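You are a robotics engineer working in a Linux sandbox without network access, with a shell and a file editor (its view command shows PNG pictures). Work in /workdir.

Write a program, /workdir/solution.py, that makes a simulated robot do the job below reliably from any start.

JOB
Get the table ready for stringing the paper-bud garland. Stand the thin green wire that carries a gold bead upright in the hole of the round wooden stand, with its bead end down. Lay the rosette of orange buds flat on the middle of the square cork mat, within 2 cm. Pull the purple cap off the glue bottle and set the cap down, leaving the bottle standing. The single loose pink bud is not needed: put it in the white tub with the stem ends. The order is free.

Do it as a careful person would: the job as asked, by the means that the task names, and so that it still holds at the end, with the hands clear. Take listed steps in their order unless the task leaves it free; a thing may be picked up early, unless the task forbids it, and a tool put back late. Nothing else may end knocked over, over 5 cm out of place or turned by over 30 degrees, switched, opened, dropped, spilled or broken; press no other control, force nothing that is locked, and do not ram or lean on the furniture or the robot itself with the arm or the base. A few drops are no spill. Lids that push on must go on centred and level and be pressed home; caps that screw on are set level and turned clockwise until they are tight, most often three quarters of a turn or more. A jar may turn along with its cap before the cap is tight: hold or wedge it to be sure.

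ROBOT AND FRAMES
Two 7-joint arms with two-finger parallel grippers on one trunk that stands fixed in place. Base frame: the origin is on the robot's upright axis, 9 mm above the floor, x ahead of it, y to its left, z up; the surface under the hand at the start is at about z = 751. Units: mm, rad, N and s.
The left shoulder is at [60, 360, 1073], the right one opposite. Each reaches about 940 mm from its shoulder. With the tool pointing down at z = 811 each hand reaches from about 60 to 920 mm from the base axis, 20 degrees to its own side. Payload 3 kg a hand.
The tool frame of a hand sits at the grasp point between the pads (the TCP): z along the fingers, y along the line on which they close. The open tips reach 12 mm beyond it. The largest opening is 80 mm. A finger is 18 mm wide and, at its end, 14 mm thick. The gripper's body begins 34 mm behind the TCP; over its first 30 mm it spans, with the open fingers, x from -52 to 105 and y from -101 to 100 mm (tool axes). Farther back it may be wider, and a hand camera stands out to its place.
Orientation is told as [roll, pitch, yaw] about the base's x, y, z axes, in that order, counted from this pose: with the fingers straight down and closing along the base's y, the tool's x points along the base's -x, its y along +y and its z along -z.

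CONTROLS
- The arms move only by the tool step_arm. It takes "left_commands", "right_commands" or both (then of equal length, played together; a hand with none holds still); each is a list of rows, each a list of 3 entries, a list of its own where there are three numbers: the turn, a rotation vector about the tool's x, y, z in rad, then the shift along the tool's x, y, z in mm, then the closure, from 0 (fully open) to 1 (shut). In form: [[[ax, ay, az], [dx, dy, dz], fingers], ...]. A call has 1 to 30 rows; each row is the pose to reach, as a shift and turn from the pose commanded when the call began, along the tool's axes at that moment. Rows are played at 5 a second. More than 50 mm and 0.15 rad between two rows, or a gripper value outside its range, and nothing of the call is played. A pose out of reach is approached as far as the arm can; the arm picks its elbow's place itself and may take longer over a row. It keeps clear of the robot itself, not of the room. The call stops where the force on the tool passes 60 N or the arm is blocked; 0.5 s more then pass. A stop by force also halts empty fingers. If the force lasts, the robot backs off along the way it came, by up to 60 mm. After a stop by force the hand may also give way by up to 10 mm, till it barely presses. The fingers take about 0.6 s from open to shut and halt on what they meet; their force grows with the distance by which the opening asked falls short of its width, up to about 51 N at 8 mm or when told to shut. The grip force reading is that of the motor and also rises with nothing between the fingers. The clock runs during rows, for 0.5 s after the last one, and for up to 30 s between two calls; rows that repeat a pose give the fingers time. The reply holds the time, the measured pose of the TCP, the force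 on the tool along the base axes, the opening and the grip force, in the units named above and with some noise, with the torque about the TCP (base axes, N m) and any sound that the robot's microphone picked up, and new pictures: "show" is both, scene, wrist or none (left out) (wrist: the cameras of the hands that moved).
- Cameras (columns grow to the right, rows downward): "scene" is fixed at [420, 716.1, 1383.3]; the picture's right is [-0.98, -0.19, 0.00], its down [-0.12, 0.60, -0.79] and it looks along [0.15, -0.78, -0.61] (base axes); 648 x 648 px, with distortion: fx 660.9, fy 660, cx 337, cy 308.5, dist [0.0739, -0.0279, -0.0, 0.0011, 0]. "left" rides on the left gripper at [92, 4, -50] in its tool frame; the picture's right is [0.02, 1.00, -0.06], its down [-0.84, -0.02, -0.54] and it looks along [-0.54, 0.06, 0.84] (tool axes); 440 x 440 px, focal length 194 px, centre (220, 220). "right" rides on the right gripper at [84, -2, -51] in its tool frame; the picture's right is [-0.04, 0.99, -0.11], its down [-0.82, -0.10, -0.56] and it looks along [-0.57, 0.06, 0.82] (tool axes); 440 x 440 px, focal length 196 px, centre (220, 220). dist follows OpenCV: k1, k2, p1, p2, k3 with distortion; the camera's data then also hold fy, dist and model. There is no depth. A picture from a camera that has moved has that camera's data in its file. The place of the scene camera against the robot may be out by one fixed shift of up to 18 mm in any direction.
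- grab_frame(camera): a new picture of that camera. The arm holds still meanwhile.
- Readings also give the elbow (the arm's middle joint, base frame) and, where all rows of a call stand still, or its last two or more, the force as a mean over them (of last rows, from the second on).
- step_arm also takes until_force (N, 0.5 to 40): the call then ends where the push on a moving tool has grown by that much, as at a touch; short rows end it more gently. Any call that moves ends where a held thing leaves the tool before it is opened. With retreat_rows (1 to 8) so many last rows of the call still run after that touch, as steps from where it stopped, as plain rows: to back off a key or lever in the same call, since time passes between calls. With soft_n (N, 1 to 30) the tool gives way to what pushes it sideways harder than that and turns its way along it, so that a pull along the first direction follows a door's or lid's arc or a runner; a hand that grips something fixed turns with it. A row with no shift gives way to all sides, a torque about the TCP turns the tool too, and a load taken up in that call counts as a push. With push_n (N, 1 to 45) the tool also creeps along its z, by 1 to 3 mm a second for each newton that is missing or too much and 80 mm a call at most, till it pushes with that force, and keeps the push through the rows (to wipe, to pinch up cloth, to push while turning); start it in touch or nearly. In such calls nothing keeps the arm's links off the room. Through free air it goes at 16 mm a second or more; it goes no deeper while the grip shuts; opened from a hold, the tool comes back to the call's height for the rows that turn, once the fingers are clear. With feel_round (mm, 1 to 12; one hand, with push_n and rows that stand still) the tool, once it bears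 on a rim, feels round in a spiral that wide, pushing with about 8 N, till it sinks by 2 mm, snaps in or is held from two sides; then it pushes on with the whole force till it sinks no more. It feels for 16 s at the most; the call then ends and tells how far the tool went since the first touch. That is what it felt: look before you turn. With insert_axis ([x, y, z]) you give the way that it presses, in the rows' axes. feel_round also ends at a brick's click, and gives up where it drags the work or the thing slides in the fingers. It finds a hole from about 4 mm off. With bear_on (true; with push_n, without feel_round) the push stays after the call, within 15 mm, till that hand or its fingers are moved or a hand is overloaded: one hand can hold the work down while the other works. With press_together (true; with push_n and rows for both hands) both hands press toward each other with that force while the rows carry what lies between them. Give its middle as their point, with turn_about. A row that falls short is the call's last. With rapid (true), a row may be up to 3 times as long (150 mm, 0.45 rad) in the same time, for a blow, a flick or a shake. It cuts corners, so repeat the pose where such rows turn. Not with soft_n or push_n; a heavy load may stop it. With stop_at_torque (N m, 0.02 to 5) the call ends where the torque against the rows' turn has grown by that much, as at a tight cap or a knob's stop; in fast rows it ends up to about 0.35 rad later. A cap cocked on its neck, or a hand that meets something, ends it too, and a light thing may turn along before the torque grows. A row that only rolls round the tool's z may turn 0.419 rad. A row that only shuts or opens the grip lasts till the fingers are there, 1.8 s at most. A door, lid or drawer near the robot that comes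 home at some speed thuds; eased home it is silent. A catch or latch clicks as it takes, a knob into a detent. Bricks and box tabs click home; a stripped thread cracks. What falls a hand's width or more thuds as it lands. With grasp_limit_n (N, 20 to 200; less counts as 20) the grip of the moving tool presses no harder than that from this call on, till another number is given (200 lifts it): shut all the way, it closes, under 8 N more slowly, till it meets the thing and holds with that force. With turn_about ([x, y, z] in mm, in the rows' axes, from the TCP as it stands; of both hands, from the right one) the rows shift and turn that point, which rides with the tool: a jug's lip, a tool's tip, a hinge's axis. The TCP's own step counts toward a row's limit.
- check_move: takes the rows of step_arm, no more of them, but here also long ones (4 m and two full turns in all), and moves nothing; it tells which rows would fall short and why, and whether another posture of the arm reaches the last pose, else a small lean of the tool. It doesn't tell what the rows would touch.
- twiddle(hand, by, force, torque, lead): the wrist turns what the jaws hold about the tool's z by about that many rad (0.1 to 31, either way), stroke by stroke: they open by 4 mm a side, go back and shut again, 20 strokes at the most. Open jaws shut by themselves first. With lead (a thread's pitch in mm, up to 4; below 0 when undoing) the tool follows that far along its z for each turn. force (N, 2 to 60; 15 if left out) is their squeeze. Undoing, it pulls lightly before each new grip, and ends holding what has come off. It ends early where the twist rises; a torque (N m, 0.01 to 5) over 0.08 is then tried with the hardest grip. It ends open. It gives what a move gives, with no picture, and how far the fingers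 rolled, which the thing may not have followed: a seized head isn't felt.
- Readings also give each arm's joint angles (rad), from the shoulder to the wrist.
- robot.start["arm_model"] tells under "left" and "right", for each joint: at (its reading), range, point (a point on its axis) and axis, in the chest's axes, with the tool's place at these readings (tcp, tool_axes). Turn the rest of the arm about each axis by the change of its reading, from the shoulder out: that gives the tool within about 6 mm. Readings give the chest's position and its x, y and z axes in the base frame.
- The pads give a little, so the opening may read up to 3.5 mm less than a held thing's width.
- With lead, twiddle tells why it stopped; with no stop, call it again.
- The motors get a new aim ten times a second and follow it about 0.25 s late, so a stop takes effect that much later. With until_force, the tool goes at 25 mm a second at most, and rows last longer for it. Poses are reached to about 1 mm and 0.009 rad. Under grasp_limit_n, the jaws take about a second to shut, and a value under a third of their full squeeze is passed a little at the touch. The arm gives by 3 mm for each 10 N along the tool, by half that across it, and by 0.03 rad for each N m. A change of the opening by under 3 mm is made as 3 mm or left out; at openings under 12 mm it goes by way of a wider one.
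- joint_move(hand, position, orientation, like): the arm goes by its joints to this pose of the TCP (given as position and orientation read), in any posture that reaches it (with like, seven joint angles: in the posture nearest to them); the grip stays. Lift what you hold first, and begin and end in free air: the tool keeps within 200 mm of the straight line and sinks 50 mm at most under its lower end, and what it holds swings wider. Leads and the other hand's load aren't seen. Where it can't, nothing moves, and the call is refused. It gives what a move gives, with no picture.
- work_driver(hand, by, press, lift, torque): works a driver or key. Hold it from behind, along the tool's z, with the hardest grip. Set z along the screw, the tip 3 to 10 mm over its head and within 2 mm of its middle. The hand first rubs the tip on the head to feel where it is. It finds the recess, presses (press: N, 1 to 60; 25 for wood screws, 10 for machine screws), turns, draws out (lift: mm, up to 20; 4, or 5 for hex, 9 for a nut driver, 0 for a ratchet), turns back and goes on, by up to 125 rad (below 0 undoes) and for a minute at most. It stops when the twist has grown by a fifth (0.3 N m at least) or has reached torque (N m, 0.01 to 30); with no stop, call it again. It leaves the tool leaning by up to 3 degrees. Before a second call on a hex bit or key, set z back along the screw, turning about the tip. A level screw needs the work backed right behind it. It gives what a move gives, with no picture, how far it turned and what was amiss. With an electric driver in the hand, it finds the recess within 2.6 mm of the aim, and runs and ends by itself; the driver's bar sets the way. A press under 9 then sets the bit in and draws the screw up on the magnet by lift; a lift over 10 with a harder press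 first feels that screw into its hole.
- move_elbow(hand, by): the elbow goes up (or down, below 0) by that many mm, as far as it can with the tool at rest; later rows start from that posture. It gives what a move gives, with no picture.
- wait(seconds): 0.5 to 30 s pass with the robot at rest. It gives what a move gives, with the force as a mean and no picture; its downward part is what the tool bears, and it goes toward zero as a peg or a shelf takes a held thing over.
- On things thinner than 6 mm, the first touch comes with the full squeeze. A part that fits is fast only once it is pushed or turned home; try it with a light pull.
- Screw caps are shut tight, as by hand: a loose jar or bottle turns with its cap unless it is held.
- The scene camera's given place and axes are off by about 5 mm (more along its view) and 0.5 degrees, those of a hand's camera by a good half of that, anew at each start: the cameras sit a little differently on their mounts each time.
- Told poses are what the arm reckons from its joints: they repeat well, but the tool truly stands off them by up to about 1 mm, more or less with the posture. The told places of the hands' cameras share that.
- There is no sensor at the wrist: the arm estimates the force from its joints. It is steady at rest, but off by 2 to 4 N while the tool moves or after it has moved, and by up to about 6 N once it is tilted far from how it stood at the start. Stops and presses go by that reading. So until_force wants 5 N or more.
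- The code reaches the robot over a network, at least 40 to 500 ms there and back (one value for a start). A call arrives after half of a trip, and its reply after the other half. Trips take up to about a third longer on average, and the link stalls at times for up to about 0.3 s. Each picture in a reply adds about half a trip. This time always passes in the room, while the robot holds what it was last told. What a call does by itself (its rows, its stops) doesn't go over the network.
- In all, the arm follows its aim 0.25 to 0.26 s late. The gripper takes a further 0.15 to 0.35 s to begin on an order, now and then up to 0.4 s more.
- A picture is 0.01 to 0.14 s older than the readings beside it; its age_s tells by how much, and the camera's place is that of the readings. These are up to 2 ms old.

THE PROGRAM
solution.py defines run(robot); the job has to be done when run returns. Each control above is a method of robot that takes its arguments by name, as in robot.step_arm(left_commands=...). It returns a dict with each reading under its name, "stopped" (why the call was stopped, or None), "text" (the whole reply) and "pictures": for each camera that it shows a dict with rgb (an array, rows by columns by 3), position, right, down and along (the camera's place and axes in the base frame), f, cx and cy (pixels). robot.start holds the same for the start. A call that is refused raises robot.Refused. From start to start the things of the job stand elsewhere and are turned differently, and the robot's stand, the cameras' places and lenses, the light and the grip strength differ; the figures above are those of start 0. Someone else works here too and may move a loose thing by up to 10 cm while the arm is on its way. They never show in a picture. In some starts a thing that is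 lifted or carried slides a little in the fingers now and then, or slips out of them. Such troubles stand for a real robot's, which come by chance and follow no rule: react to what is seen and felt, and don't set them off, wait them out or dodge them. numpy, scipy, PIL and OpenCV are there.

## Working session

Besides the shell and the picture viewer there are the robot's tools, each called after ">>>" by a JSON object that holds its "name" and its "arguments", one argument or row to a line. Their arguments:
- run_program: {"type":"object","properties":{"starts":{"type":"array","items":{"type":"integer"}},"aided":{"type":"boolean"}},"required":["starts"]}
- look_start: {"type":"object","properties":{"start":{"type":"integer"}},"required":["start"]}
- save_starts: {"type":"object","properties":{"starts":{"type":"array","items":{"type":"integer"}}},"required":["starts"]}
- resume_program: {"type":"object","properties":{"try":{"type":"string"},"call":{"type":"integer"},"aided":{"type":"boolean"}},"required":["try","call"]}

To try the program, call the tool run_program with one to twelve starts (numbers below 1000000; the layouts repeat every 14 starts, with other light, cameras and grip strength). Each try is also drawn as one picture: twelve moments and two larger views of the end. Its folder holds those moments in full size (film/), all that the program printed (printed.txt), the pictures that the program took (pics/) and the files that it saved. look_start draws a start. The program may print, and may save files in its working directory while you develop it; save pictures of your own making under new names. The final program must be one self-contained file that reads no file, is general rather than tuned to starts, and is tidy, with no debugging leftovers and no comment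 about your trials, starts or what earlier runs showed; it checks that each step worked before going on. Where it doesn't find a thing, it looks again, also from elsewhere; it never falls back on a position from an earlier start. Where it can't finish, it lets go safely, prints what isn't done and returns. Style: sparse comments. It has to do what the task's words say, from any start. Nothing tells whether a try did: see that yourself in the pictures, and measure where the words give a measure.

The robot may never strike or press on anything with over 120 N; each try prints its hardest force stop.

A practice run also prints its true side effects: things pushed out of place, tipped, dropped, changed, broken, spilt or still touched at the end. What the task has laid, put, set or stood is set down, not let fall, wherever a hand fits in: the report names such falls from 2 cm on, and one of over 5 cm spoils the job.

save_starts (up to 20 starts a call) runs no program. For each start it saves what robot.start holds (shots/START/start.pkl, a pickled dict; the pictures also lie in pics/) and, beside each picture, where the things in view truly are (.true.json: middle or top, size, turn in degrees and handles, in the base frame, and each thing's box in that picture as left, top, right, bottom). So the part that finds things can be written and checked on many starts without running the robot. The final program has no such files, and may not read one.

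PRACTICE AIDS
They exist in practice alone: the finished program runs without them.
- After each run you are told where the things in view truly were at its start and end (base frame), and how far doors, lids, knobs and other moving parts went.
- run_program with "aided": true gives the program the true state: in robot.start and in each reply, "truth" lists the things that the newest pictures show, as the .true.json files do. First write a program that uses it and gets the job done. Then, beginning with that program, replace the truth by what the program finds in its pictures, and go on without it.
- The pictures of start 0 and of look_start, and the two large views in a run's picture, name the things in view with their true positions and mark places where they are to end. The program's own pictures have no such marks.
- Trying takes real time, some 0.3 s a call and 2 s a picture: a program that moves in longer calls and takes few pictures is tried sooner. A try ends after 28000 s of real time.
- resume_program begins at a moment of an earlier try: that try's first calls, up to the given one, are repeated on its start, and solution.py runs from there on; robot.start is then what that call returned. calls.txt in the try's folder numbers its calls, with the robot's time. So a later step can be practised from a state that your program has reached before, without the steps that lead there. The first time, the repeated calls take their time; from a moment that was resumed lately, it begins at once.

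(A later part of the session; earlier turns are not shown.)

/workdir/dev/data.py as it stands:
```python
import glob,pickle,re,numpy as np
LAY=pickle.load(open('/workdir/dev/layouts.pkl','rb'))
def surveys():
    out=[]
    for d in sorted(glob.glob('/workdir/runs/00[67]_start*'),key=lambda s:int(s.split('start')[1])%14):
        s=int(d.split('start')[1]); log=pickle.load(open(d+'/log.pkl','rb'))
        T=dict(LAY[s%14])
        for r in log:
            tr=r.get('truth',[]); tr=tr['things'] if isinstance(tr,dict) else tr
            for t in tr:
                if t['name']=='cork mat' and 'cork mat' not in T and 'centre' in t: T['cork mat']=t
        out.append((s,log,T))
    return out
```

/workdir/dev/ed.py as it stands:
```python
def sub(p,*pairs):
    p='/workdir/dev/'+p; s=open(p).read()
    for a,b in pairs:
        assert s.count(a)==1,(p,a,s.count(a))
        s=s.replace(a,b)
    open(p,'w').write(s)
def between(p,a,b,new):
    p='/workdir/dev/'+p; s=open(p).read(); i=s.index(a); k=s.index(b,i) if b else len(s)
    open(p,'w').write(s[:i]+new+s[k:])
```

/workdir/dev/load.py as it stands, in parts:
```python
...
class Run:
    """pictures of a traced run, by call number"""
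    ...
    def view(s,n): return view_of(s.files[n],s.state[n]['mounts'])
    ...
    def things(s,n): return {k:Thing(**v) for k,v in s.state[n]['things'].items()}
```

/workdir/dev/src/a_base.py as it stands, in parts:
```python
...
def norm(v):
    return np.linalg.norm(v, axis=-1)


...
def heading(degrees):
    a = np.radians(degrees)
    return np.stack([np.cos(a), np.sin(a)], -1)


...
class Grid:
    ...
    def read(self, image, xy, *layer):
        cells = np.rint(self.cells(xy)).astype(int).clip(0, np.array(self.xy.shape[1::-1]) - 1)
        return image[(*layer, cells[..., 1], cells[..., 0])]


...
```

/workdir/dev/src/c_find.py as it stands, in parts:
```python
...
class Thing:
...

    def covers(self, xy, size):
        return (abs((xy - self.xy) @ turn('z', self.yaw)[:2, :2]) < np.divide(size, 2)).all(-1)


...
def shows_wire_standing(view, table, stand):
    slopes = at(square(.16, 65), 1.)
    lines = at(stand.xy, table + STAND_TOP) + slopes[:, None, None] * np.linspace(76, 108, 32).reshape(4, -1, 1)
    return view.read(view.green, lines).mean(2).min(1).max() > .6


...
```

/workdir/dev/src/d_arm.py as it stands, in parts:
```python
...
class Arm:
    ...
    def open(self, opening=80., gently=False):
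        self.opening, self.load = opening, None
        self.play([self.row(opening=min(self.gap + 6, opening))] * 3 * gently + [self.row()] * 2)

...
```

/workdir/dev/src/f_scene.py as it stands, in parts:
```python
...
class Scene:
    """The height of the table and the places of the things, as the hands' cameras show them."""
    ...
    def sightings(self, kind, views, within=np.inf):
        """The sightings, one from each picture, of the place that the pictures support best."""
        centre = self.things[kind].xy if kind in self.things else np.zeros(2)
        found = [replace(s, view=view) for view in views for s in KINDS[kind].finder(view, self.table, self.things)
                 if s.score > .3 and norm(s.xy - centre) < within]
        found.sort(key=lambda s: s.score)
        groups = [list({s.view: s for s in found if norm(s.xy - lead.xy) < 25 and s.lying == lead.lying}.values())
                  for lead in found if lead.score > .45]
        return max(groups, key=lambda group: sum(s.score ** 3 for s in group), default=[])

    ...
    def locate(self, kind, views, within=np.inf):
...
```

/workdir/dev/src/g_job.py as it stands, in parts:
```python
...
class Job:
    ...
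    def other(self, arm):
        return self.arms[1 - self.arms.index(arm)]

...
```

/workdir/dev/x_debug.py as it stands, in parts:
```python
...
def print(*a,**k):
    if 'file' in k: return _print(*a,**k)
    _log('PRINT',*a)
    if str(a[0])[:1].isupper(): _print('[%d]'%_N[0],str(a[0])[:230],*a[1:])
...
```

View /workdir/view/a.png

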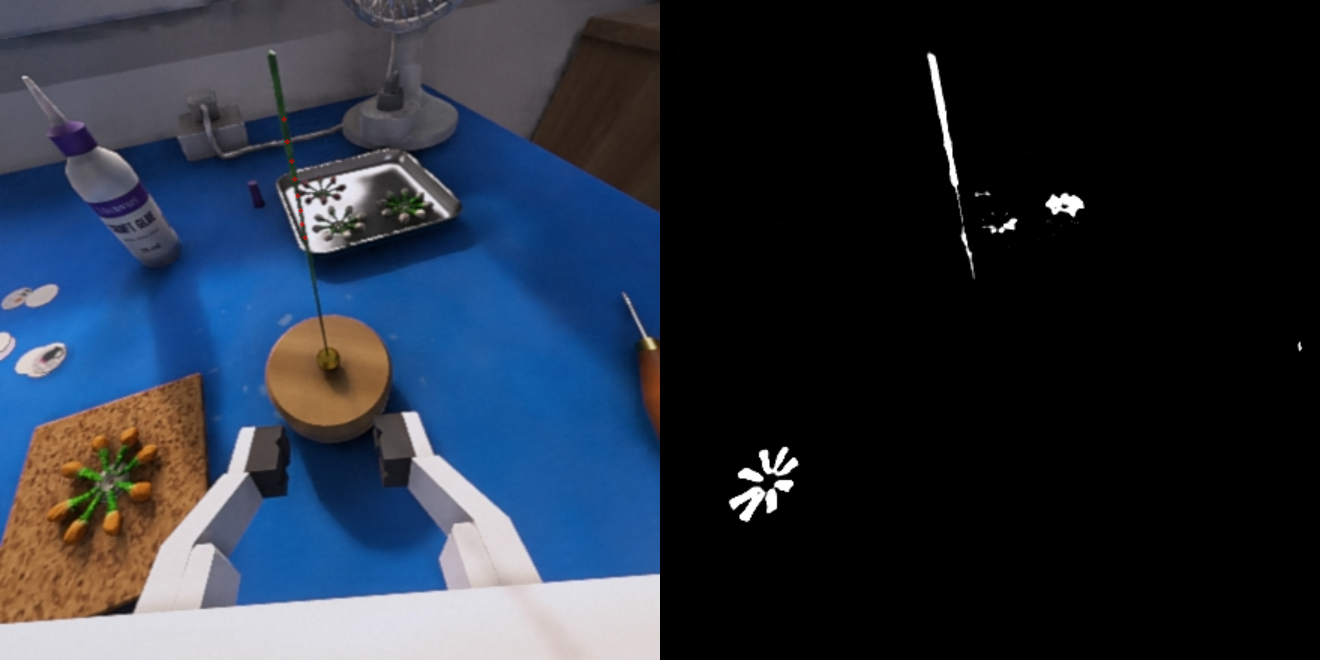

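```bash
cd /workdir && cat dev/tr.sh; for d in runs/045_start7 runs/046_start104 runs/046_start105 runs/046_start109 runs/046_start110; do echo == $d; grep -E "PRINT|>> fetch_cap|slant_plan.*cap|grasp_plan.*cap|cap_rest_plan" $d/trace.txt | cut -c1-130; done
```

```text
#!/bin/bash
# tr.sh tag from to : part of a trace
awk -F'[][ ]+' -v a=$2 -v b=$3 '$2>=a && $2<=b' /workdir/runs/$1*/trace.txt | sed -E 's/np.int64\(([0-9]+)\)/\1/; s/ +/ /g; s/; the commanded pose is now the measured one//; s/\{.until_force.: /{uf /; s/\{.grasp_limit_n.: /{gl /; s/grab_frame \{.camera.: /pic /; s/^\[ ?([0-9]+) [0-9]+\]/\1/' | grep -v "^[0-9]* pic" | sed -E "s/ q \[[^]]*\]/${Q}/" | cut -c1-${4:-170}
== runs/045_start7
[ 14   197] >> fetch_cap
[ 14   197]   < slant_plan left cap None (0.0s)
[ 14   197]   < slant_plan right cap None (0.1s)
[ 14   197]   < grasp_plan left cap None (0.0s)
[ 14   197]   < grasp_plan right cap ('right', 19.9, np.int64(2), [0.2, 0.4, 0.0, 2.0, -0.0, 0.8, 0.1]) (0.2s)
[ 14   197]   < grasp_plan right cap ('right', 19.9, np.int64(2), [0.2, 0.4, 0.0, 2.0, -0.0, 0.8, 0.1]) (0.2s)
[ 26   217]   < cap_rest_plan right ('right', 28.2, np.int64(37), [0.0, 0.4, 0.1, 2.2, -0.1, 0.5, -0.6]) (0.5s)
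[ 41   250] >> fetch_cap
[ 41   250]   < slant_plan left cap None (0.0s)
[ 41   250]   < slant_plan right cap ('right', 25.4, np.int64(0), [-0.1, 0.3, 0.2, 2.2, -0.1, 0.7, -0.6]) (0.1s)
[ 41   250]   < slant_plan right cap ('right', 25.4, np.int64(0), [-0.1, 0.3, 0.2, 2.2, -0.1, 0.7, -0.6]) (0.1s)
[ 51   265] PRINT Could not take the cap off the bottle: the right hand stopped in row 4 (right hand): the held thing left the too
[ 62   285] >> fetch_cap
[ 62   285]   < slant_plan left cap None (0.0s)
[ 62   285]   < slant_plan right cap None (0.0s)
[ 62   285]   < grasp_plan left cap None (0.0s)
[ 62   285]   < grasp_plan right cap ('right', 15.5, np.int64(0), [0.2, 0.3, 0.0, 2.1, -0.0, 0.8, 1.0]) (0.2s)
[ 62   285]   < grasp_plan right cap ('right', 15.5, np.int64(0), [0.2, 0.3, 0.0, 2.1, -0.0, 0.8, 1.0]) (0.2s)
[ 74   306]   < cap_rest_plan right ('right', 33.8, np.int64(39), [0.1, 0.5, 0.1, 2.2, -0.0, 0.5, -0.7]) (0.9s)
[ 89   337] >> fetch_cap
[ 89   337]   < slant_plan left cap None (0.0s)
[ 89   337]   < slant_plan right cap ('right', 22.6, np.int64(0), [-0.0, 0.3, 0.2, 2.2, -0.1, 0.7, -0.7]) (0.1s)
[ 89   337]   < slant_plan right cap ('right', 22.6, np.int64(0), [-0.0, 0.3, 0.2, 2.2, -0.1, 0.7, -0.7]) (0.1s)
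[ 99   355]   < cap_rest_plan right ('right', 20.2, np.int64(193), [0.2, 0.8, 0.0, 1.6, -0.2, 1.7, -0.2]) (0.2s)
[114   388] PRINT Not done: put the pink bud in the tub; lay the rosette on the mat; stand the wire in its hole.
== runs/046_start104
[107   255]   < cap_rest_plan right ('right', 17.8, np.int64(0), [0.3, 0.2, -0.0, 2.6, 1.1, 0.5, -2.4]) (0.3s)
[111   272] PRINT Could not pull the cap off and set it down: the right hand stopped in row 6 (right hand): the held thing left th
[127   306] >> fetch_cap
[127   306]   < slant_plan left cap None (0.0s)
[127   306]   < slant_plan right cap None (0.0s)
[127   306]   < grasp_plan left cap ('left', 39.4, np.int64(34), [0.9, 0.7, -0.0, 1.6, 0.0, 0.9, -3.2]) (0.1s)
[127   306]   < grasp_plan right cap ('right', 36.9, np.int64(34), [0.4, -0.0, -0.0, 2.6, -0.0, 0.6, -1.8]) (0.1s)
[127   306]   < grasp_plan right cap ('right', 36.9, np.int64(34), [0.4, -0.0, -0.0, 2.6, -0.0, 0.6, -1.8]) (0.1s)
[140   331] PRINT Could not pull the cap off and set it down: there is no room to set the cap down.
[156   366] >> fetch_cap
[156   366]   < slant_plan left cap None (0.0s)
[156   366]   < slant_plan right cap None (0.0s)
[156   366]   < grasp_plan left cap None (0.0s)
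[156   366]   < grasp_plan right cap None (0.0s)
[156   366]   < grasp_plan left cap bottle ('left', 10.9, np.int64(0), [0.9, 0.6, 0.0, 1.6, -0.0, 0.9, -0.0]) (0.2s)
[156   367]   < grasp_plan right cap bottle ('right', 11.4, np.int64(0), [0.3, -0.0, 0.0, 2.6, 0.0, 0.6, 1.3]) (0.3s)
[178   422]   < grasp_plan left cap ('left', 11.0, np.int64(0), [1.0, 0.6, -0.0, 1.6, 0.0, 0.9, -0.0]) (0.2s)
[178   422]   < grasp_plan right cap ('right', 11.4, np.int64(0), [0.4, -0.0, 0.0, 2.6, 0.0, 0.6, 1.3]) (0.2s)
[178   422]   < grasp_plan left cap ('left', 11.0, np.int64(0), [1.0, 0.6, -0.0, 1.6, 0.0, 0.9, -0.0]) (0.2s)
[190   444]   < cap_rest_plan left ('left', 20.3, np.int64(9), [1.0, 0.8, -0.1, 1.6, 0.1, 0.8, -1.6]) (0.3s)
[206   482] >> fetch_cap
[206   482]   < slant_plan left cap ('left', 14.9, np.int64(0), [1.0, 0.6, -0.1, 1.6, 0.1, 0.9, -1.5]) (0.1s)
[206   482]   < slant_plan right cap ('right', 22.1, np.int64(0), [0.3, -0.1, 0.1, 2.6, 0.0, 0.6, -3.5]) (0.1s)
[206   482]   < slant_plan left cap ('left', 14.9, np.int64(0), [1.0, 0.6, -0.1, 1.6, 0.1, 0.9, -1.5]) (0.1s)
[217   501]   < cap_rest_plan left ('left', 16.7, np.int64(92), [1.1, 1.0, 0.0, 1.2, -0.7, 1.6, -0.7]) (0.2s)
[242   560] PRINT Could not stand the wire in its hole: the left hand stopped in row 5 (left hand): the held thing left the tool.
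[337   786] PRINT The table is ready.
== runs/046_start105
[ 88   175]   < cap_rest_plan right ('right', 14.7, np.int64(24), [0.1, 0.4, 0.0, 2.3, 0.8, 0.6, -2.2]) (0.3s)
[112   231] >> fetch_cap
[112   231]   < slant_plan left cap None (0.0s)
[112   231]   < slant_plan right cap ('right', 20.7, np.int64(0), [0.3, 0.1, -0.1, 2.4, 0.0, 0.7, -1.7]) (0.1s)
[112   232]   < slant_plan right cap ('right', 20.7, np.int64(0), [0.3, 0.1, -0.1, 2.4, 0.0, 0.7, -1.7]) (0.1s)
[115   237]   < slant_plan right cap None (0.0s)
[115   237] PRINT Could not pull the cap off and set it down: the cap is out of reach.
[188   380] PRINT The table is ready.
== runs/046_start109
[ 90   200]   < cap_rest_plan left ('left', 221.1, np.int64(468), [0.9, 0.6, 0.0, 1.9, 0.7, 0.6, -1.9]) (0.3s)
[ 95   224] PRINT Could not pull the cap off and set it down: the left hand stopped in row 3 (left hand): the force on the tool pa
[119   292] >> fetch_cap
[119   292]   < slant_plan left cap None (0.0s)
[119   292]   < slant_plan right cap None (0.0s)
[119   292]   < grasp_plan left cap ('left', 11.9, np.int64(0), [0.9, 0.5, 0.0, 1.7, -0.0, 0.9, -2.2]) (0.2s)
[119   292]   < grasp_plan right cap ('right', 11.1, np.int64(18), [0.4, -0.0, 0.0, 2.5, 0.0, 0.6, 0.4]) (0.2s)
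[119   292]   < grasp_plan right cap ('right', 11.1, np.int64(18), [0.4, -0.0, 0.0, 2.5, 0.0, 0.6, 0.4]) (0.2s)
[131   313] PRINT Could not pull the cap off and set it down: there is no room to set the cap down.
[150   354] >> fetch_cap
[150   354]   < slant_plan left cap None (0.0s)
[150   354]   < slant_plan right cap None (0.0s)
[150   354]   < grasp_plan left cap ('left', 12.4, np.int64(18), [0.9, 0.5, 0.0, 1.7, -0.0, 0.9, 1.0]) (0.2s)
[150   354]   < grasp_plan right cap ('right', 11.0, np.int64(18), [0.4, -0.0, 0.0, 2.5, 0.0, 0.6, 0.4]) (0.2s)
[150   354]   < grasp_plan right cap ('right', 11.0, np.int64(18), [0.4, -0.0, 0.0, 2.5, 0.0, 0.6, 0.4]) (0.2s)
[162   375] PRINT Could not pull the cap off and set it down: the right hand stopped in row 5 (right hand): the held thing left th
[176   398] >> fetch_cap
[176   398]   < slant_plan left cap ('left', 19.8, np.int64(0), [0.9, 0.6, 0.0, 1.7, -0.0, 0.9, 1.2]) (0.1s)
[176   398]   < slant_plan right cap None (0.1s)
[176   398]   < slant_plan left cap ('left', 19.8, np.int64(0), [0.9, 0.6, 0.0, 1.7, -0.0, 0.9, 1.2]) (0.1s)
[186   418]   < cap_rest_plan left ('left', 19.1, np.int64(74), [0.8, 0.7, 0.0, 1.8, 1.3, 0.9, 0.8]) (0.2s)
[294   641] PRINT The table is ready.
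== runs/046_start110
[ 83   183] PRINT Could not pull the cap off and set it down: the right hand stopped in row 17 (right hand): the held thing left t
[106   235]   < cap_rest_plan right ('right', 14.2, np.int64(0), [0.3, 0.4, -0.0, 2.3, 0.9, 0.6, -2.1]) (0.2s)
[110   253] PRINT Could not pull the cap off and set it down: the right hand stopped in row 8 (right hand): the held thing left th
[126   285] >> fetch_cap
[126   285]   < slant_plan left cap None (0.0s)
[126   285]   < slant_plan right cap None (0.0s)
[126   286]   < grasp_plan left cap ('left', 27.1, np.int64(14), [0.8, 0.6, -0.0, 1.6, 0.0, 0.9, 0.5]) (0.1s)
[126   286]   < grasp_plan right cap ('right', 26.5, np.int64(14), [0.4, 0.2, 0.0, 2.3, -0.0, 0.7, 0.8]) (0.1s)
[126   286]   < grasp_plan right cap ('right', 26.5, np.int64(14), [0.4, 0.2, 0.0, 2.3, -0.0, 0.7, 0.8]) (0.1s)
[138   307]   < cap_rest_plan right ('right', 19.0, np.int64(1), [0.7, 0.4, -0.2, 2.4, 0.2, 0.4, 0.1]) (0.3s)
[153   339] >> fetch_cap
[153   339]   < slant_plan left cap ('left', 18.2, np.int64(0), [0.8, 0.6, 0.1, 1.7, -0.0, 0.9, 1.1]) (0.1s)
[153   339]   < slant_plan right cap ('right', 46.7, np.int64(0), [0.5, 0.2, -0.1, 2.3, 0.0, 0.7, 0.2]) (0.1s)
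[153   339]   < slant_plan left cap ('left', 18.2, np.int64(0), [0.8, 0.6, 0.1, 1.7, -0.0, 0.9, 1.1]) (0.1s)
[163   359]   < cap_rest_plan left ('left', 18.6, np.int64(8), [1.0, 1.1, 0.0, 1.1, -0.8, 1.5, -0.8]) (0.2s)
[165   365] PRINT Could not pull the cap off and set it down: the left hand stopped in row 5 (left hand): the held thing left the 
[181   399] >> fetch_cap
[181   399]   < slant_plan left cap None (0.0s)
[181   399]   < slant_plan right cap ('right', 19.6, np.int64(0), [0.2, 0.1, 0.3, 2.4, -0.0, 0.6, -0.9]) (0.1s)
[181   400]   < slant_plan right cap ('right', 19.6, np.int64(0), [0.2, 0.1, 0.3, 2.4, -0.0, 0.6, -0.9]) (0.1s)
[191   418]   < cap_rest_plan right ('right', 15.0, np.int64(16), [0.7, 0.4, 0.0, 2.3, -1.1, 1.1, -0.5]) (0.2s)
[194   428] PRINT Could not pull the cap off and set it down: the right hand stopped in row 3 (right hand): the held thing left th
[210   461] >> fetch_cap
[210   461]   < slant_plan left cap ('left', 17.6, np.int64(0), [0.9, 0.4, -0.1, 1.9, 0.0, 0.8, -0.5]) (0.1s)
[210   461]   < slant_plan right cap ('right', 34.4, np.int64(0), [0.9, 0.0, -0.3, 2.5, 0.0, 0.6, 1.9]) (0.1s)
[210   461]   < slant_plan left cap ('left', 17.6, np.int64(0), [0.9, 0.4, -0.1, 1.9, 0.0, 0.8, -0.5]) (0.1s)
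[220   479]   < cap_rest_plan left ('left', 14.5, np.int64(8), [1.1, 0.9, -0.0, 1.5, -0.8, 1.4, -0.7]) (0.2s)
[293   641] PRINT The table is ready.
```

```bash
cd /workdir && dev/tr.sh 046_start110 104 111 130; echo; dev/tr.sh 046_start110 157 166 130 | grep -v "truth [^c]"; echo; dev/tr.sh 046_start110 185 195 130 | grep -v "truth [^c]"; echo; dev/tr.sh 046_start110 214 230 130 | grep -v "truth [^c]"; echo;  dev/tr.sh 046_start109 157 163 130 | grep -v "truth [^c]"
```

```text
104 r 2 [ 636.5 -122.1 948.7] gap 35.8 0.1 F [ 1.1 -3. 0.8] 
105 r 10 {uf 10} [ 634.4 -105. 883.5] gap 35.8 0.1 F [ 0.4 -0.6 0.5] 
106 r 4 {gl 200} [ 634.6 -105.2 883.7] gap 9.6 49.7 F [ 2.3 -1. -0.1] 
106 truth cap [634.0, -104.0, 877.0] 161.0 1 
106 < cap_rest_plan right ('right', 14.2, 0, [0.3, 0.4, -0.0, 2.3, 0.9, 0.6, -2.1]) (0.2s)
107 r 17 [ 634.7 -105.1 914.8] gap 9.6 50.0 F [ 1.7 -1.3 0.3] heard: pop
107 truth cap [635.0, -104.0, 908.0] 161.0 1 
108 truth cap [634.0, -104.0, 908.0] 161.0 1 
109 r 6 [ 638.3 -152.6 915.6] gap 9.6 49.7 F [ 2.7 -1. 0.2] 
109 truth cap [638.0, -152.0, 908.0] 160.0 1 inhand [2.6 0.2 7.2]
109 < holds right 1.0 (0.0s)
110 r 8 [ 560.9 -180. 821.4] gap 0.0 38.4 F [ 1.5 -0.7 -1.2] stopped in row 8 (right hand): the held thing left the tool
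110 truth cap [538.0, -141.0, 768.0] -121.0 84 inhand [-14.4 19.5 65.7]
110 PRINT Could not pull the cap off and set it down: the right hand stopped in row 8 (right hand): the held thing left the tool.
110 >> recover
110 < holds right 0.0 (0.0s)
111 r 5 [ 560.8 -180.2 821.3] gap 30.0 0.0 F [ 1.4 -0.7 -1. ] 
111 truth cap [540.0, -143.0, 766.0] -136.0 92 

157 l 4 [ 527.6 -135. 822.7] gap 27.5 0.0 F [0.1 3.1 0.5] 
158 < locate cap ([528.7, -134.8], 15.0, 0, 1.0, 'lying') (0.0s)
159 l 6 [ 523.5 -136. 785.4] gap 27.5 0.0 F [0.6 0.8 1.5] 
160 l 15 {uf 5} [ 523.1 -135.9 776.4] gap 27.5 0.0 F [2.1 2. 1.1] TOUCH
160 < touch_down left 0.5 (4.1s)
161 l 2 [ 523.3 -135.9 776.4] gap 27.5 0.1 F [2.3 2. 1. ] 
162 l 4 {gl 20} [ 523.2 -136. 776.9] gap 10.6 21.7 F [1.9 2.4 0.3] 
162 truth cap [527.0, -135.0, 767.0] 110.0 93 
163 l 5 [ 522.8 -136.3 822.8] gap 10.6 21.2 F [0. 1.2 1.1] 
163 truth cap [526.0, -135.0, 812.0] 110.0 93 inhand [ 2.4 0.4 11.1]
163 < holds left 1.0 (0.0s)
163 < cap_rest_plan left ('left', 18.6, 8, [1.0, 1.1, 0.0, 1.1, -0.8, 1.5, -0.8]) (0.2s)
164 l 12 [ 519. -142.1 823.6] gap 10.6 21.7 F [1.4 1.2 0.4] 
164 truth cap [523.0, -136.0, 815.0] -73.0 66 inhand [ 1.8 -0.4 11.1]
165 l 12 [ 517.8 -143.5 823.1] gap 6.3 0.0 F [0.3 2.5 0.2] stopped in row 5 (left hand): the held thing left the tool
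165 truth cap [513.0, -156.0, 767.0] 147.0 94 inhand [-32.6 -35.8 31.3]
165 PRINT Could not pull the cap off and set it down: the left hand stopped in row 5 (left hand): the held thing left the tool.
165 >> recover
165 < holds left 1.0 (0.0s)
166 l 4 [ 517.7 -143.3 848.5] gap 0.0 0.1 F [-0.1 2.7 -0.4] 
166 truth cap [514.0, -155.0, 766.0] 155.0 92 inhand [-43.3 -49.8 51. ]

185 r 4 [ 513.3 -155.8 823.6] gap 25.9 0.1 F [ 0.3 -1.7 0.6] 
186 < locate cap ([512.3, -155.3], 70.0, 0, 0.97, 'lying') (0.0s)
187 r 6 [ 510.7 -160.5 786.4] gap 25.9 0.1 F [ 0.3 -1.1 -0.1] 
188 r 15 {uf 5} [ 510.4 -160.6 776.3] gap 25.9 0.0 F [ 1.9 -0.9 1.1] TOUCH
188 < touch_down right -0.1 (4.0s)
189 r 2 [ 510.5 -160.8 777.1] gap 25.9 0.1 F [ 1.1 -1.1 0. ] 
190 r 4 {gl 20} [ 510.5 -160.8 777.1] gap 10.3 22.3 F [ 1.1 -1.1 0. ] 
190 truth cap [512.0, -157.0, 767.0] 156.0 93 
191 r 5 [ 510.5 -160.3 823.2] gap 10.3 21.6 F [-0.4 -1.7 -1.4] 
191 truth cap [512.0, -157.0, 813.0] 156.0 93 inhand [ 2. -0.2 10.6]
191 < holds right 1.0 (0.0s)
191 < cap_rest_plan right ('right', 15.0, 16, [0.7, 0.4, 0.0, 2.3, -1.1, 1.1, -0.5]) (0.2s)
192 r 11 [ 503. -156.6 883.3] gap 10.3 21.6 F [ 0.7 0.5 -0.1] 
192 truth cap [502.0, -160.0, 872.0] -123.0 53 inhand [ 1.1 0.3 11.8]
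193 r 10 [ 494.7 -152.2 823.8] gap 10.3 21.8 F [-1.4 1.3 3.6] 
193 truth cap [500.0, -161.0, 818.0] -87.0 11 inhand [ 1.8 -0.2 11.7]
194 r 3 [ 495.6 -153.3 801. ] gap 6.0 0.0 F [-0.2 0.9 3.2] stopped in row 3 (right hand): the held thing left the tool
194 truth cap [487.0, -137.0, 766.0] -165.0 93 inhand [-38.9 -0.6 7. ]
194 PRINT Could not pull the cap off and set it down: the right hand stopped in row 3 (right hand): the held thing left the tool.
194 >> recover
194 < holds right 1.0 (0.0s)
195 r 4 [ 496.1 -153.2 826.2] gap 0.0 5.5 F [0.2 2.4 1.1] 
195 truth cap [487.0, -137.0, 766.0] -164.0 92 inhand [-58.9 -0.1 22.3]

214 l 4 [ 456. -112.7 822.7] gap 28.1 0.1 F [-1.3 1.7 -0.9] 
215 < locate cap ([456.7, -114.4], 280.0, 0, 0.94, 'lying') (0.0s)
216 l 6 [ 455.6 -108.4 785.5] gap 28.1 0.1 F [-0.2 -0.3 -1.8] 
217 l 15 {uf 5} [ 456. -108.4 776.3] gap 28.1 0.1 F [ 1.4 1.4 -2. ] TOUCH
217 < touch_down left 0.0 (3.8s)
218 l 2 [ 456. -108.5 776.3] gap 28.1 0.1 F [ 1.3 1.4 -2. ] 
219 l 4 {gl 20} [ 456. -108.7 777.6] gap 10.1 24.5 F [ 1.5 1.5 -2.3] 
219 truth cap [457.0, -114.0, 766.0] -175.0 92 
220 l 5 [ 455.5 -108.4 822.3] gap 10.1 25.0 F [ 0.2 2. -1.7] 
220 truth cap [457.0, -113.0, 811.0] -175.0 92 inhand [ 1.5 0.7 12.2]
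220 < holds left 1.0 (0.0s)
220 < cap_rest_plan left ('left', 14.5, 8, [1.1, 0.9, -0.0, 1.5, -0.8, 1.4, -0.7]) (0.2s)
221 l 17 [ 476.3 -108.2 824.5] gap 10.1 25.7 F [ 0.1 2.7 -2.7] 
221 truth cap [481.0, -99.0, 818.0] -150.0 11 inhand [ 1.2 -0.5 12.1]
222 l 3 [ 475.4 -106.9 801.1] gap 10.1 24.8 F [ 1.9 2.4 -0.3] 
222 truth cap [480.0, -98.0, 794.0] -151.0 11 inhand [ 0.5 -0.5 12.3]
223 l 28 {uf 5} [ 475. -106.9 780.5] gap 10.1 25.7 F [-0.2 3.1 0. ] TOUCH
223 truth cap [480.0, -98.0, 774.0] -151.0 11 inhand [ 1.1 -0.2 12. ]
223 < touch_down left -1.1 (7.4s)
224 l 5 [ 475.1 -106.9 780.5] gap 28.1 0.1 F [ 0.2 3.1 -0.6] 
224 truth cap [478.0, -100.0, 773.0] -150.0 0 
225 l 4 [ 457.7 -137.5 808.9] gap 28.1 0.1 F [ 1.6 2.1 -0.2] 
226 l 4 [ 457.2 -137.3 912. ] gap 28.1 0.1 F [ 0.9 1.5 -1.1] 
227 < locate cap ([479.4, -99.2], 0.0, 0, 0.94) (0.0s)
227 >> survey
228 l 11 [425.2 173.4 993.3] gap 80.0 0.0 F [ 1. 0. -0.3] 
229 l 11 [ 390.3 500.4 1081.8] gap 80.0 0.0 F [ 0.1 2.9 -1.5] 
230 l 9 [ 518.6 189.6 1030.3] gap 80.0 0.0 F [ 1.3 2.5 -1. ] 
230 r 9 [ 519.2 -190.2 1031.4] gap 80.0 0.1 F [ 1.6 -1.6 -0.5] 

157 < locate cap ([468.1, -164.8], 180.0, 0, 1.0, 'lying') (0.0s)
158 r 2 [ 468.8 -165.1 781.5] gap 26.1 0.0 F [ 0.1 1.3 -0.9] 
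159 r 14 {uf 5} [ 468. -164.9 772.7] gap 26.1 0.0 F [ 0.8 -0.4 1.8] TOUCH
159 < touch_down right -0.0 (3.5s)
160 r 2 [ 468.2 -164.8 773.9] gap 26.1 0.1 F [0.2 0.2 1.2] 
161 r 4 {gl 20} [ 468.1 -164.9 773.8] gap 11.9 20.0 F [0.1 0.1 1.1] 
161 truth cap [472.0, -165.0, 765.0] 89.0 93 inhand [ -81. -664.2 316.1]
162 r 6 [ 468. -164.7 819.6] gap 2.6 0.0 F [0.6 0.4 1.6] stopped in row 5 (right hand): the held thing left the tool
162 truth cap [474.0, -176.0, 766.0] 125.0 94 inhand [ -5.8 -11.2 53.7]
162 PRINT Could not pull the cap off and set it down: the right hand stopped in row 5 (right hand): the held thing left the tool.
162 >> recover
162 < holds left 0.0 (0.0s)
163 l 5 [ 391.7 500.4 1078.8] gap 80.0 0.1 F [-1.8 0.7 -2.1] 
163 truth cap [474.0, -175.0, 766.0] 111.0 92 inhand [ -5.7 -10.1 53.6]
```

```bash
cd /workdir && cat dev/ev_cap.py | head -40; grep -n "def \|class " dev/fake.py
```

```text
import sys; sys.path.insert(0,'/workdir/dev')
from load import *
for tag in sys.argv[1:]:
  for d in sorted(glob.glob('/workdir/runs/'+tag+'*')):
    if not os.path.exists(d+'/state.pkl'): continue
    R=Run(os.path.basename(d)); out=[]
    for n in R.files:
        st=R.state[n]; c,yaw,tilt=st['truth']['cap']; c=np.array(c)
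        if c[2]>st['table']+20: continue
        v=R.view(n)
        K=R.things(n); K.pop('cap',None)
        S=[s for s in find_cap(v,st['table'],K) if s.score>.3]
        near=[s for s in S if norm(s.xy-c[:2])<20]; far=[s for s in S if norm(s.xy-c[:2])>=20]
        if not far and not v.framed(v.project(c)): continue
        b=max(near,key=lambda s:s.score,default=None)
        out.append('%d%s:'%(n,'L' if tilt>45 else 'S')+('-' if not b else '%s%d/%d e%.0f'%('L%d '%b.yaw if b.lying else 'S',100*b.score,100*min(s.score for s in near),norm(b.xy-c[:2])))+(' FAR%d'%(100*max(s.score for s in far)) if far else ''))
    print(os.path.basename(d),' | '.join(out[:9]+[o for o in out[9:] if 'FAR' in o or 'S:L' in o]))
8:def layout(seed):
26:def play(self,rows,**o):
37:class S: pass
38:def shut(arm,force,opening=0.):
42:def opn(arm,*a,**k):
53:def move(arm,goal,pace=40,**o):
57:def survey(sc,stations):
60:def check(sc,k,arm): sc.things[k]=replace(S.W[k]); return sc.things[k]
61:def touch_down(j,arm,pose,a,b): arm.move(pose.raised(a)); arm.move(pose); return 0.
66:def one(seed,verbose=False):
68:    class Rb: start=pickle.load(open('/workdir/shots/%d/start.pkl'%lay,'rb'))
70:    def pr(s):
78:def draw(seed,W=None):
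```

```bash
cd /workdir && cat > dev/ev_surv.py <<'E'
"""ev_surv.py KIND TAG..: Scene.locate on every survey of traced runs, against the truth"""
import sys,re; sys.path.insert(0,'/workdir/dev')
from load import *
def surveys(*tags):
    for tag in tags:
        for d in sorted(glob.glob('/workdir/runs/'+tag+'*')):
            if not os.path.exists(d+'/ground.pkl'): continue
            R=Run(os.path.basename(d)); ends=sorted(_pk.load(open(d+'/ground.pkl','rb')))
            begins=[int(re.match(r'\[ *(\d+)',l)[1]) for l in open(d+'/trace.txt') if '>> survey' in l]
            for e in ends:
                b=max(x for x in begins if x<e); ns=[n for n in R.files if b<n<=e]
                if ns and b>0: yield os.path.basename(d),R,ns
import pickle as _pk
def scene_at(R,n):
    sc=Scene(None,[]); st=R.state[n]; sc.table=st['table']; sc.things=R.things(n); sc.placed=set(st.get('placed',())); return sc
if __name__=='__main__':
    C=Counter()
    for name,R,ns in surveys(*sys.argv[1:]):
        st=R.state[ns[-1]]
        if 'cap' not in st['truth']: continue
        c,yaw,tilt=st['truth']['cap']; c=np.array(c)
        if c[2]>st['table']+25: continue
        V=[R.view(n) for n in ns]
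        for prior in (False,True):
            sc=scene_at(R,ns[-1]); sc.things['cap']=Thing('cap',c[:2],lying=prior); t=sc.locate('cap',V)
            res='none' if not t else 'far' if norm(t.xy-c[:2])>12 else 'ok' if t.lying==(tilt>45) else 'wrong'
            C['L' if tilt>45 else 'S','priorL' if prior else 'priorS',res]+=1
            if res!='ok': print(name,ns[-1],tilt,prior,res)
    print(sorted(C.items()))
E
time python dev/ev_surv.py 034 035 044 045 046 | tail -40
```

```text
034_start11 121 0 True wrong
034_start11 156 0 True wrong
034_start5 109 0 True wrong
035_start22 131 0 True wrong
035_start27 124 0 True wrong
035_start27 180 0 True wrong
035_start32 132 0 True wrong
035_start32 139 0 True wrong
035_start32 146 0 True wrong
035_start32 153 0 True wrong
044_start14 130 0 True wrong
044_start22 150 0 True wrong
044_start32 144 0 True wrong
044_start32 181 0 True wrong
046_start102 115 0 True wrong
046_start102 187 0 True wrong
046_start105 111 0 True wrong
046_start111 127 0 True wrong
046_start111 333 0 True wrong
046_start111 362 0 True wrong
046_start111 369 0 True wrong
046_start111 398 0 True wrong
046_start111 405 0 True wrong
046_start111 463 0 True wrong
[(('L', 'priorL', 'ok'), 15), (('L', 'priorS', 'ok'), 15), (('S', 'priorL', 'ok'), 93), (('S', 'priorL', 'wrong'), 24), (('S', 'priorS', 'ok'), 117)]
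real	0m29.849s
user	0m27.087s
sys	0m1.220s
```

```bash
cd /workdir && cat > /tmp/e.py <<'E'
import sys; sys.path.insert(0,'/workdir/dev')
from ed import *
sub('src/c_find.py',
("""np.linspace(76, 108, 32).reshape(4, -1, 1)
    return view.read(view.green, lines).mean(2).min(1).max() > .6""","""np.linspace(82, 112, 32)[:, None]
    return view.read(view.green, lines).mean(1).max() > .55"""),
("""    def covers(self, xy, size):""","""    def agrees(self, other):
        parallel = not self.lying or abs(heading(self.yaw) @ heading(other.yaw)) > .9
        return norm(self.xy - other.xy) < 25 and self.lying == other.lying and parallel

    def covers(self, xy, size):"""))
sub('src/f_scene.py',
("""        groups = [list({s.view: s for s in found if norm(s.xy - lead.xy) < 25 and s.lying == lead.lying}.values())
                  for lead in found if lead.score > .45]""","""        groups = [list({s.view: s for s in found if s.agrees(lead)}.values()) for lead in found if lead.score > .45]"""))
E
python /tmp/e.py; python dev/ev_surv.py 034 035 044 045 046 | tail; sed -n 20,77p dev/fake.py
```

```text
035_start32 132 0 True wrong
035_start32 139 0 True wrong
035_start32 146 0 True wrong
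035_start32 153 0 True wrong
044_start14 130 0 True wrong
044_start32 144 0 True wrong
044_start32 181 0 True wrong
046_start102 115 0 True wrong
046_start102 187 0 True wrong
[(('L', 'priorL', 'ok'), 15), (('L', 'priorS', 'ok'), 15), (('S', 'priorL', 'ok'), 105), (('S', 'priorL', 'wrong'), 12), (('S', 'priorS', 'ok'), 117)]
                xy=W['tub'].xy+REL[k][rng.integers(14)]+rng.normal(0,40,2)
                d=min(norm(np.r_[xy-(60,s*360),285]) for s in(-1,1))
                if GRID.read(ob.room,xy)>RAD[k]+GAP and d<975 and xy[0]>330: break
            W[k]=Thing(k,xy,rng.uniform(0,360)*(k in('bud','rosette')))
    return lay,T['white tub']['foot_top_z'][0],g,W
GAP=int(os.environ.get('GAP',15))
def play(self,rows,**o):
    r=self.readings=dict(self.readings); S.calls+=1
    for arm,rs in rows.items():
        P=arm.pose; q=arm.joints
        for k,(rot,sh,c) in enumerate(rs):
            if k<len(rs)-1 and norm(np.subtract(sh,rs[-1][1]))<40 and norm(np.subtract(rot,rs[-1][0]))<.1: continue
            goal=Pose(P.position+P.axes@sh,P.axes@Rotation.from_rotvec(rot).as_matrix())
            q=arm.chain.inverse(stack([goal]),q[None],16 if k==len(rs)-1 else 12)[0][0]
        E=arm.chain.forward(q[None])[0][0]
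        r[arm.side+'_position']=E.position; r[arm.side+'_joint angles']=q
        r[arm.side+'_orientation']=Rotation.from_matrix(E.axes@FINGERS_DOWN).as_euler('xyz'); r[arm.side+'_finger_gap']=max(80*(1-c),S.block.get(arm,0))
class S: pass
def shut(arm,force,opening=0.):
    h=arm.pose.position[2]-S.table; S.block[arm]=37 if 50<h<70 else 20 if 70<h<115 else 11
    arm.opening=opening; arm.play([arm.row()]); return arm.gap
_open=Arm.open
def opn(arm,*a,**k):
    S.block[arm]=0; L=arm.load
    if L:
        P=arm.pose
        if L.kind=='wire' and (P.axes@WIRE_WAY)[2]<-.99 and L.points is not CANE_POINTS: del S.W['wire']
        elif L.kind=='cap': S.W['cap']=Thing('cap',P.position[:2])
        else:
            t=S.W[L.kind]; xy=t.xy+(P.position-L.refuge.position)[:2]
            S.W[L.kind]=replace(t,xy=xy,base=6*(norm(xy-S.W['mat'].xy)<30)+3*(norm(xy-S.W['tub'].xy)<30))
    _open(arm,*a,**k)
_move=Arm.move
def move(arm,goal,pace=40,**o):
    if pace==3 and arm.load and arm.load.kind=='wire':
        d=(goal.position-arm.pose.position)[:2]; S.W['stand']=replace(S.W['stand'],xy=S.W['stand'].xy+d-11*unit(d))
    _move(arm,goal,pace,**o)
def survey(sc,stations):
    for s in (*stations,PARKED): sc.go_both(s)
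    sc.seen={k for k in sc.sought if k in S.W}; sc.things.update({k:replace(S.W[k]) for k in sc.seen}); sc.ground=S.ground
def check(sc,k,arm): sc.things[k]=replace(S.W[k]); return sc.things[k]
def touch_down(j,arm,pose,a,b): arm.move(pose.raised(a)); arm.move(pose); return 0.
Link.play=play; Arm.shut=shut; Arm.open=opn; Arm.move=move; Scene.survey=survey; Scene.check=check; Job.touch_down=touch_down
Scene.look=lambda *a:None; Job.holds=lambda *a:True; Arm.feel=lambda *a,**k:True; sol.shows_wire_standing=lambda *a:True
Job.cap_is_on=lambda j,arm: sys._getframe(1).f_code.co_name!='pull_cap'
Job.thread=lambda j,arm,beside,pose:(arm.move(beside),arm.move(pose.raised(-10)))
def one(seed,verbose=False):
    lay,S.table,g,S.W=layout(seed); S.block={}; S.calls=0; S.ground=Ground.__new__(Ground); S.ground.__dict__.update(g); W0=dict(S.W)
    class Rb: start=pickle.load(open('/workdir/shots/%d/start.pkl'%lay,'rb'))
    j=Job(Rb); j.scene.table=S.table; j.scene.felt=True; out=[]; t=time.time()
    def pr(s):
        e=sys.exc_info()[2]; out.append(s.replace('Could not ','')+(' @'+'/'.join(f.name for f in traceback.extract_tb(e)[1:] if f.name[0]!='<') if e else ''))
    sol.print=pr
    try: j.do()
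    except Exception: out.append('CRASH '+traceback.format_exc()[-400:])
    mv={k:int(norm(S.W[k].xy-W0[k].xy)) for k in('stand','bottle') if norm(S.W[k].xy-W0[k].xy)>1}
    print(seed,'OK' if out[-1].startswith('The table') else 'FAIL','%ds %d calls'%(time.time()-t,S.calls),mv,*['\n     %dx %s'%(n,s) for s,n in Counter(out).items() if s[:8] not in('The tabl','Not done')],flush=True)
    return j,W0
```

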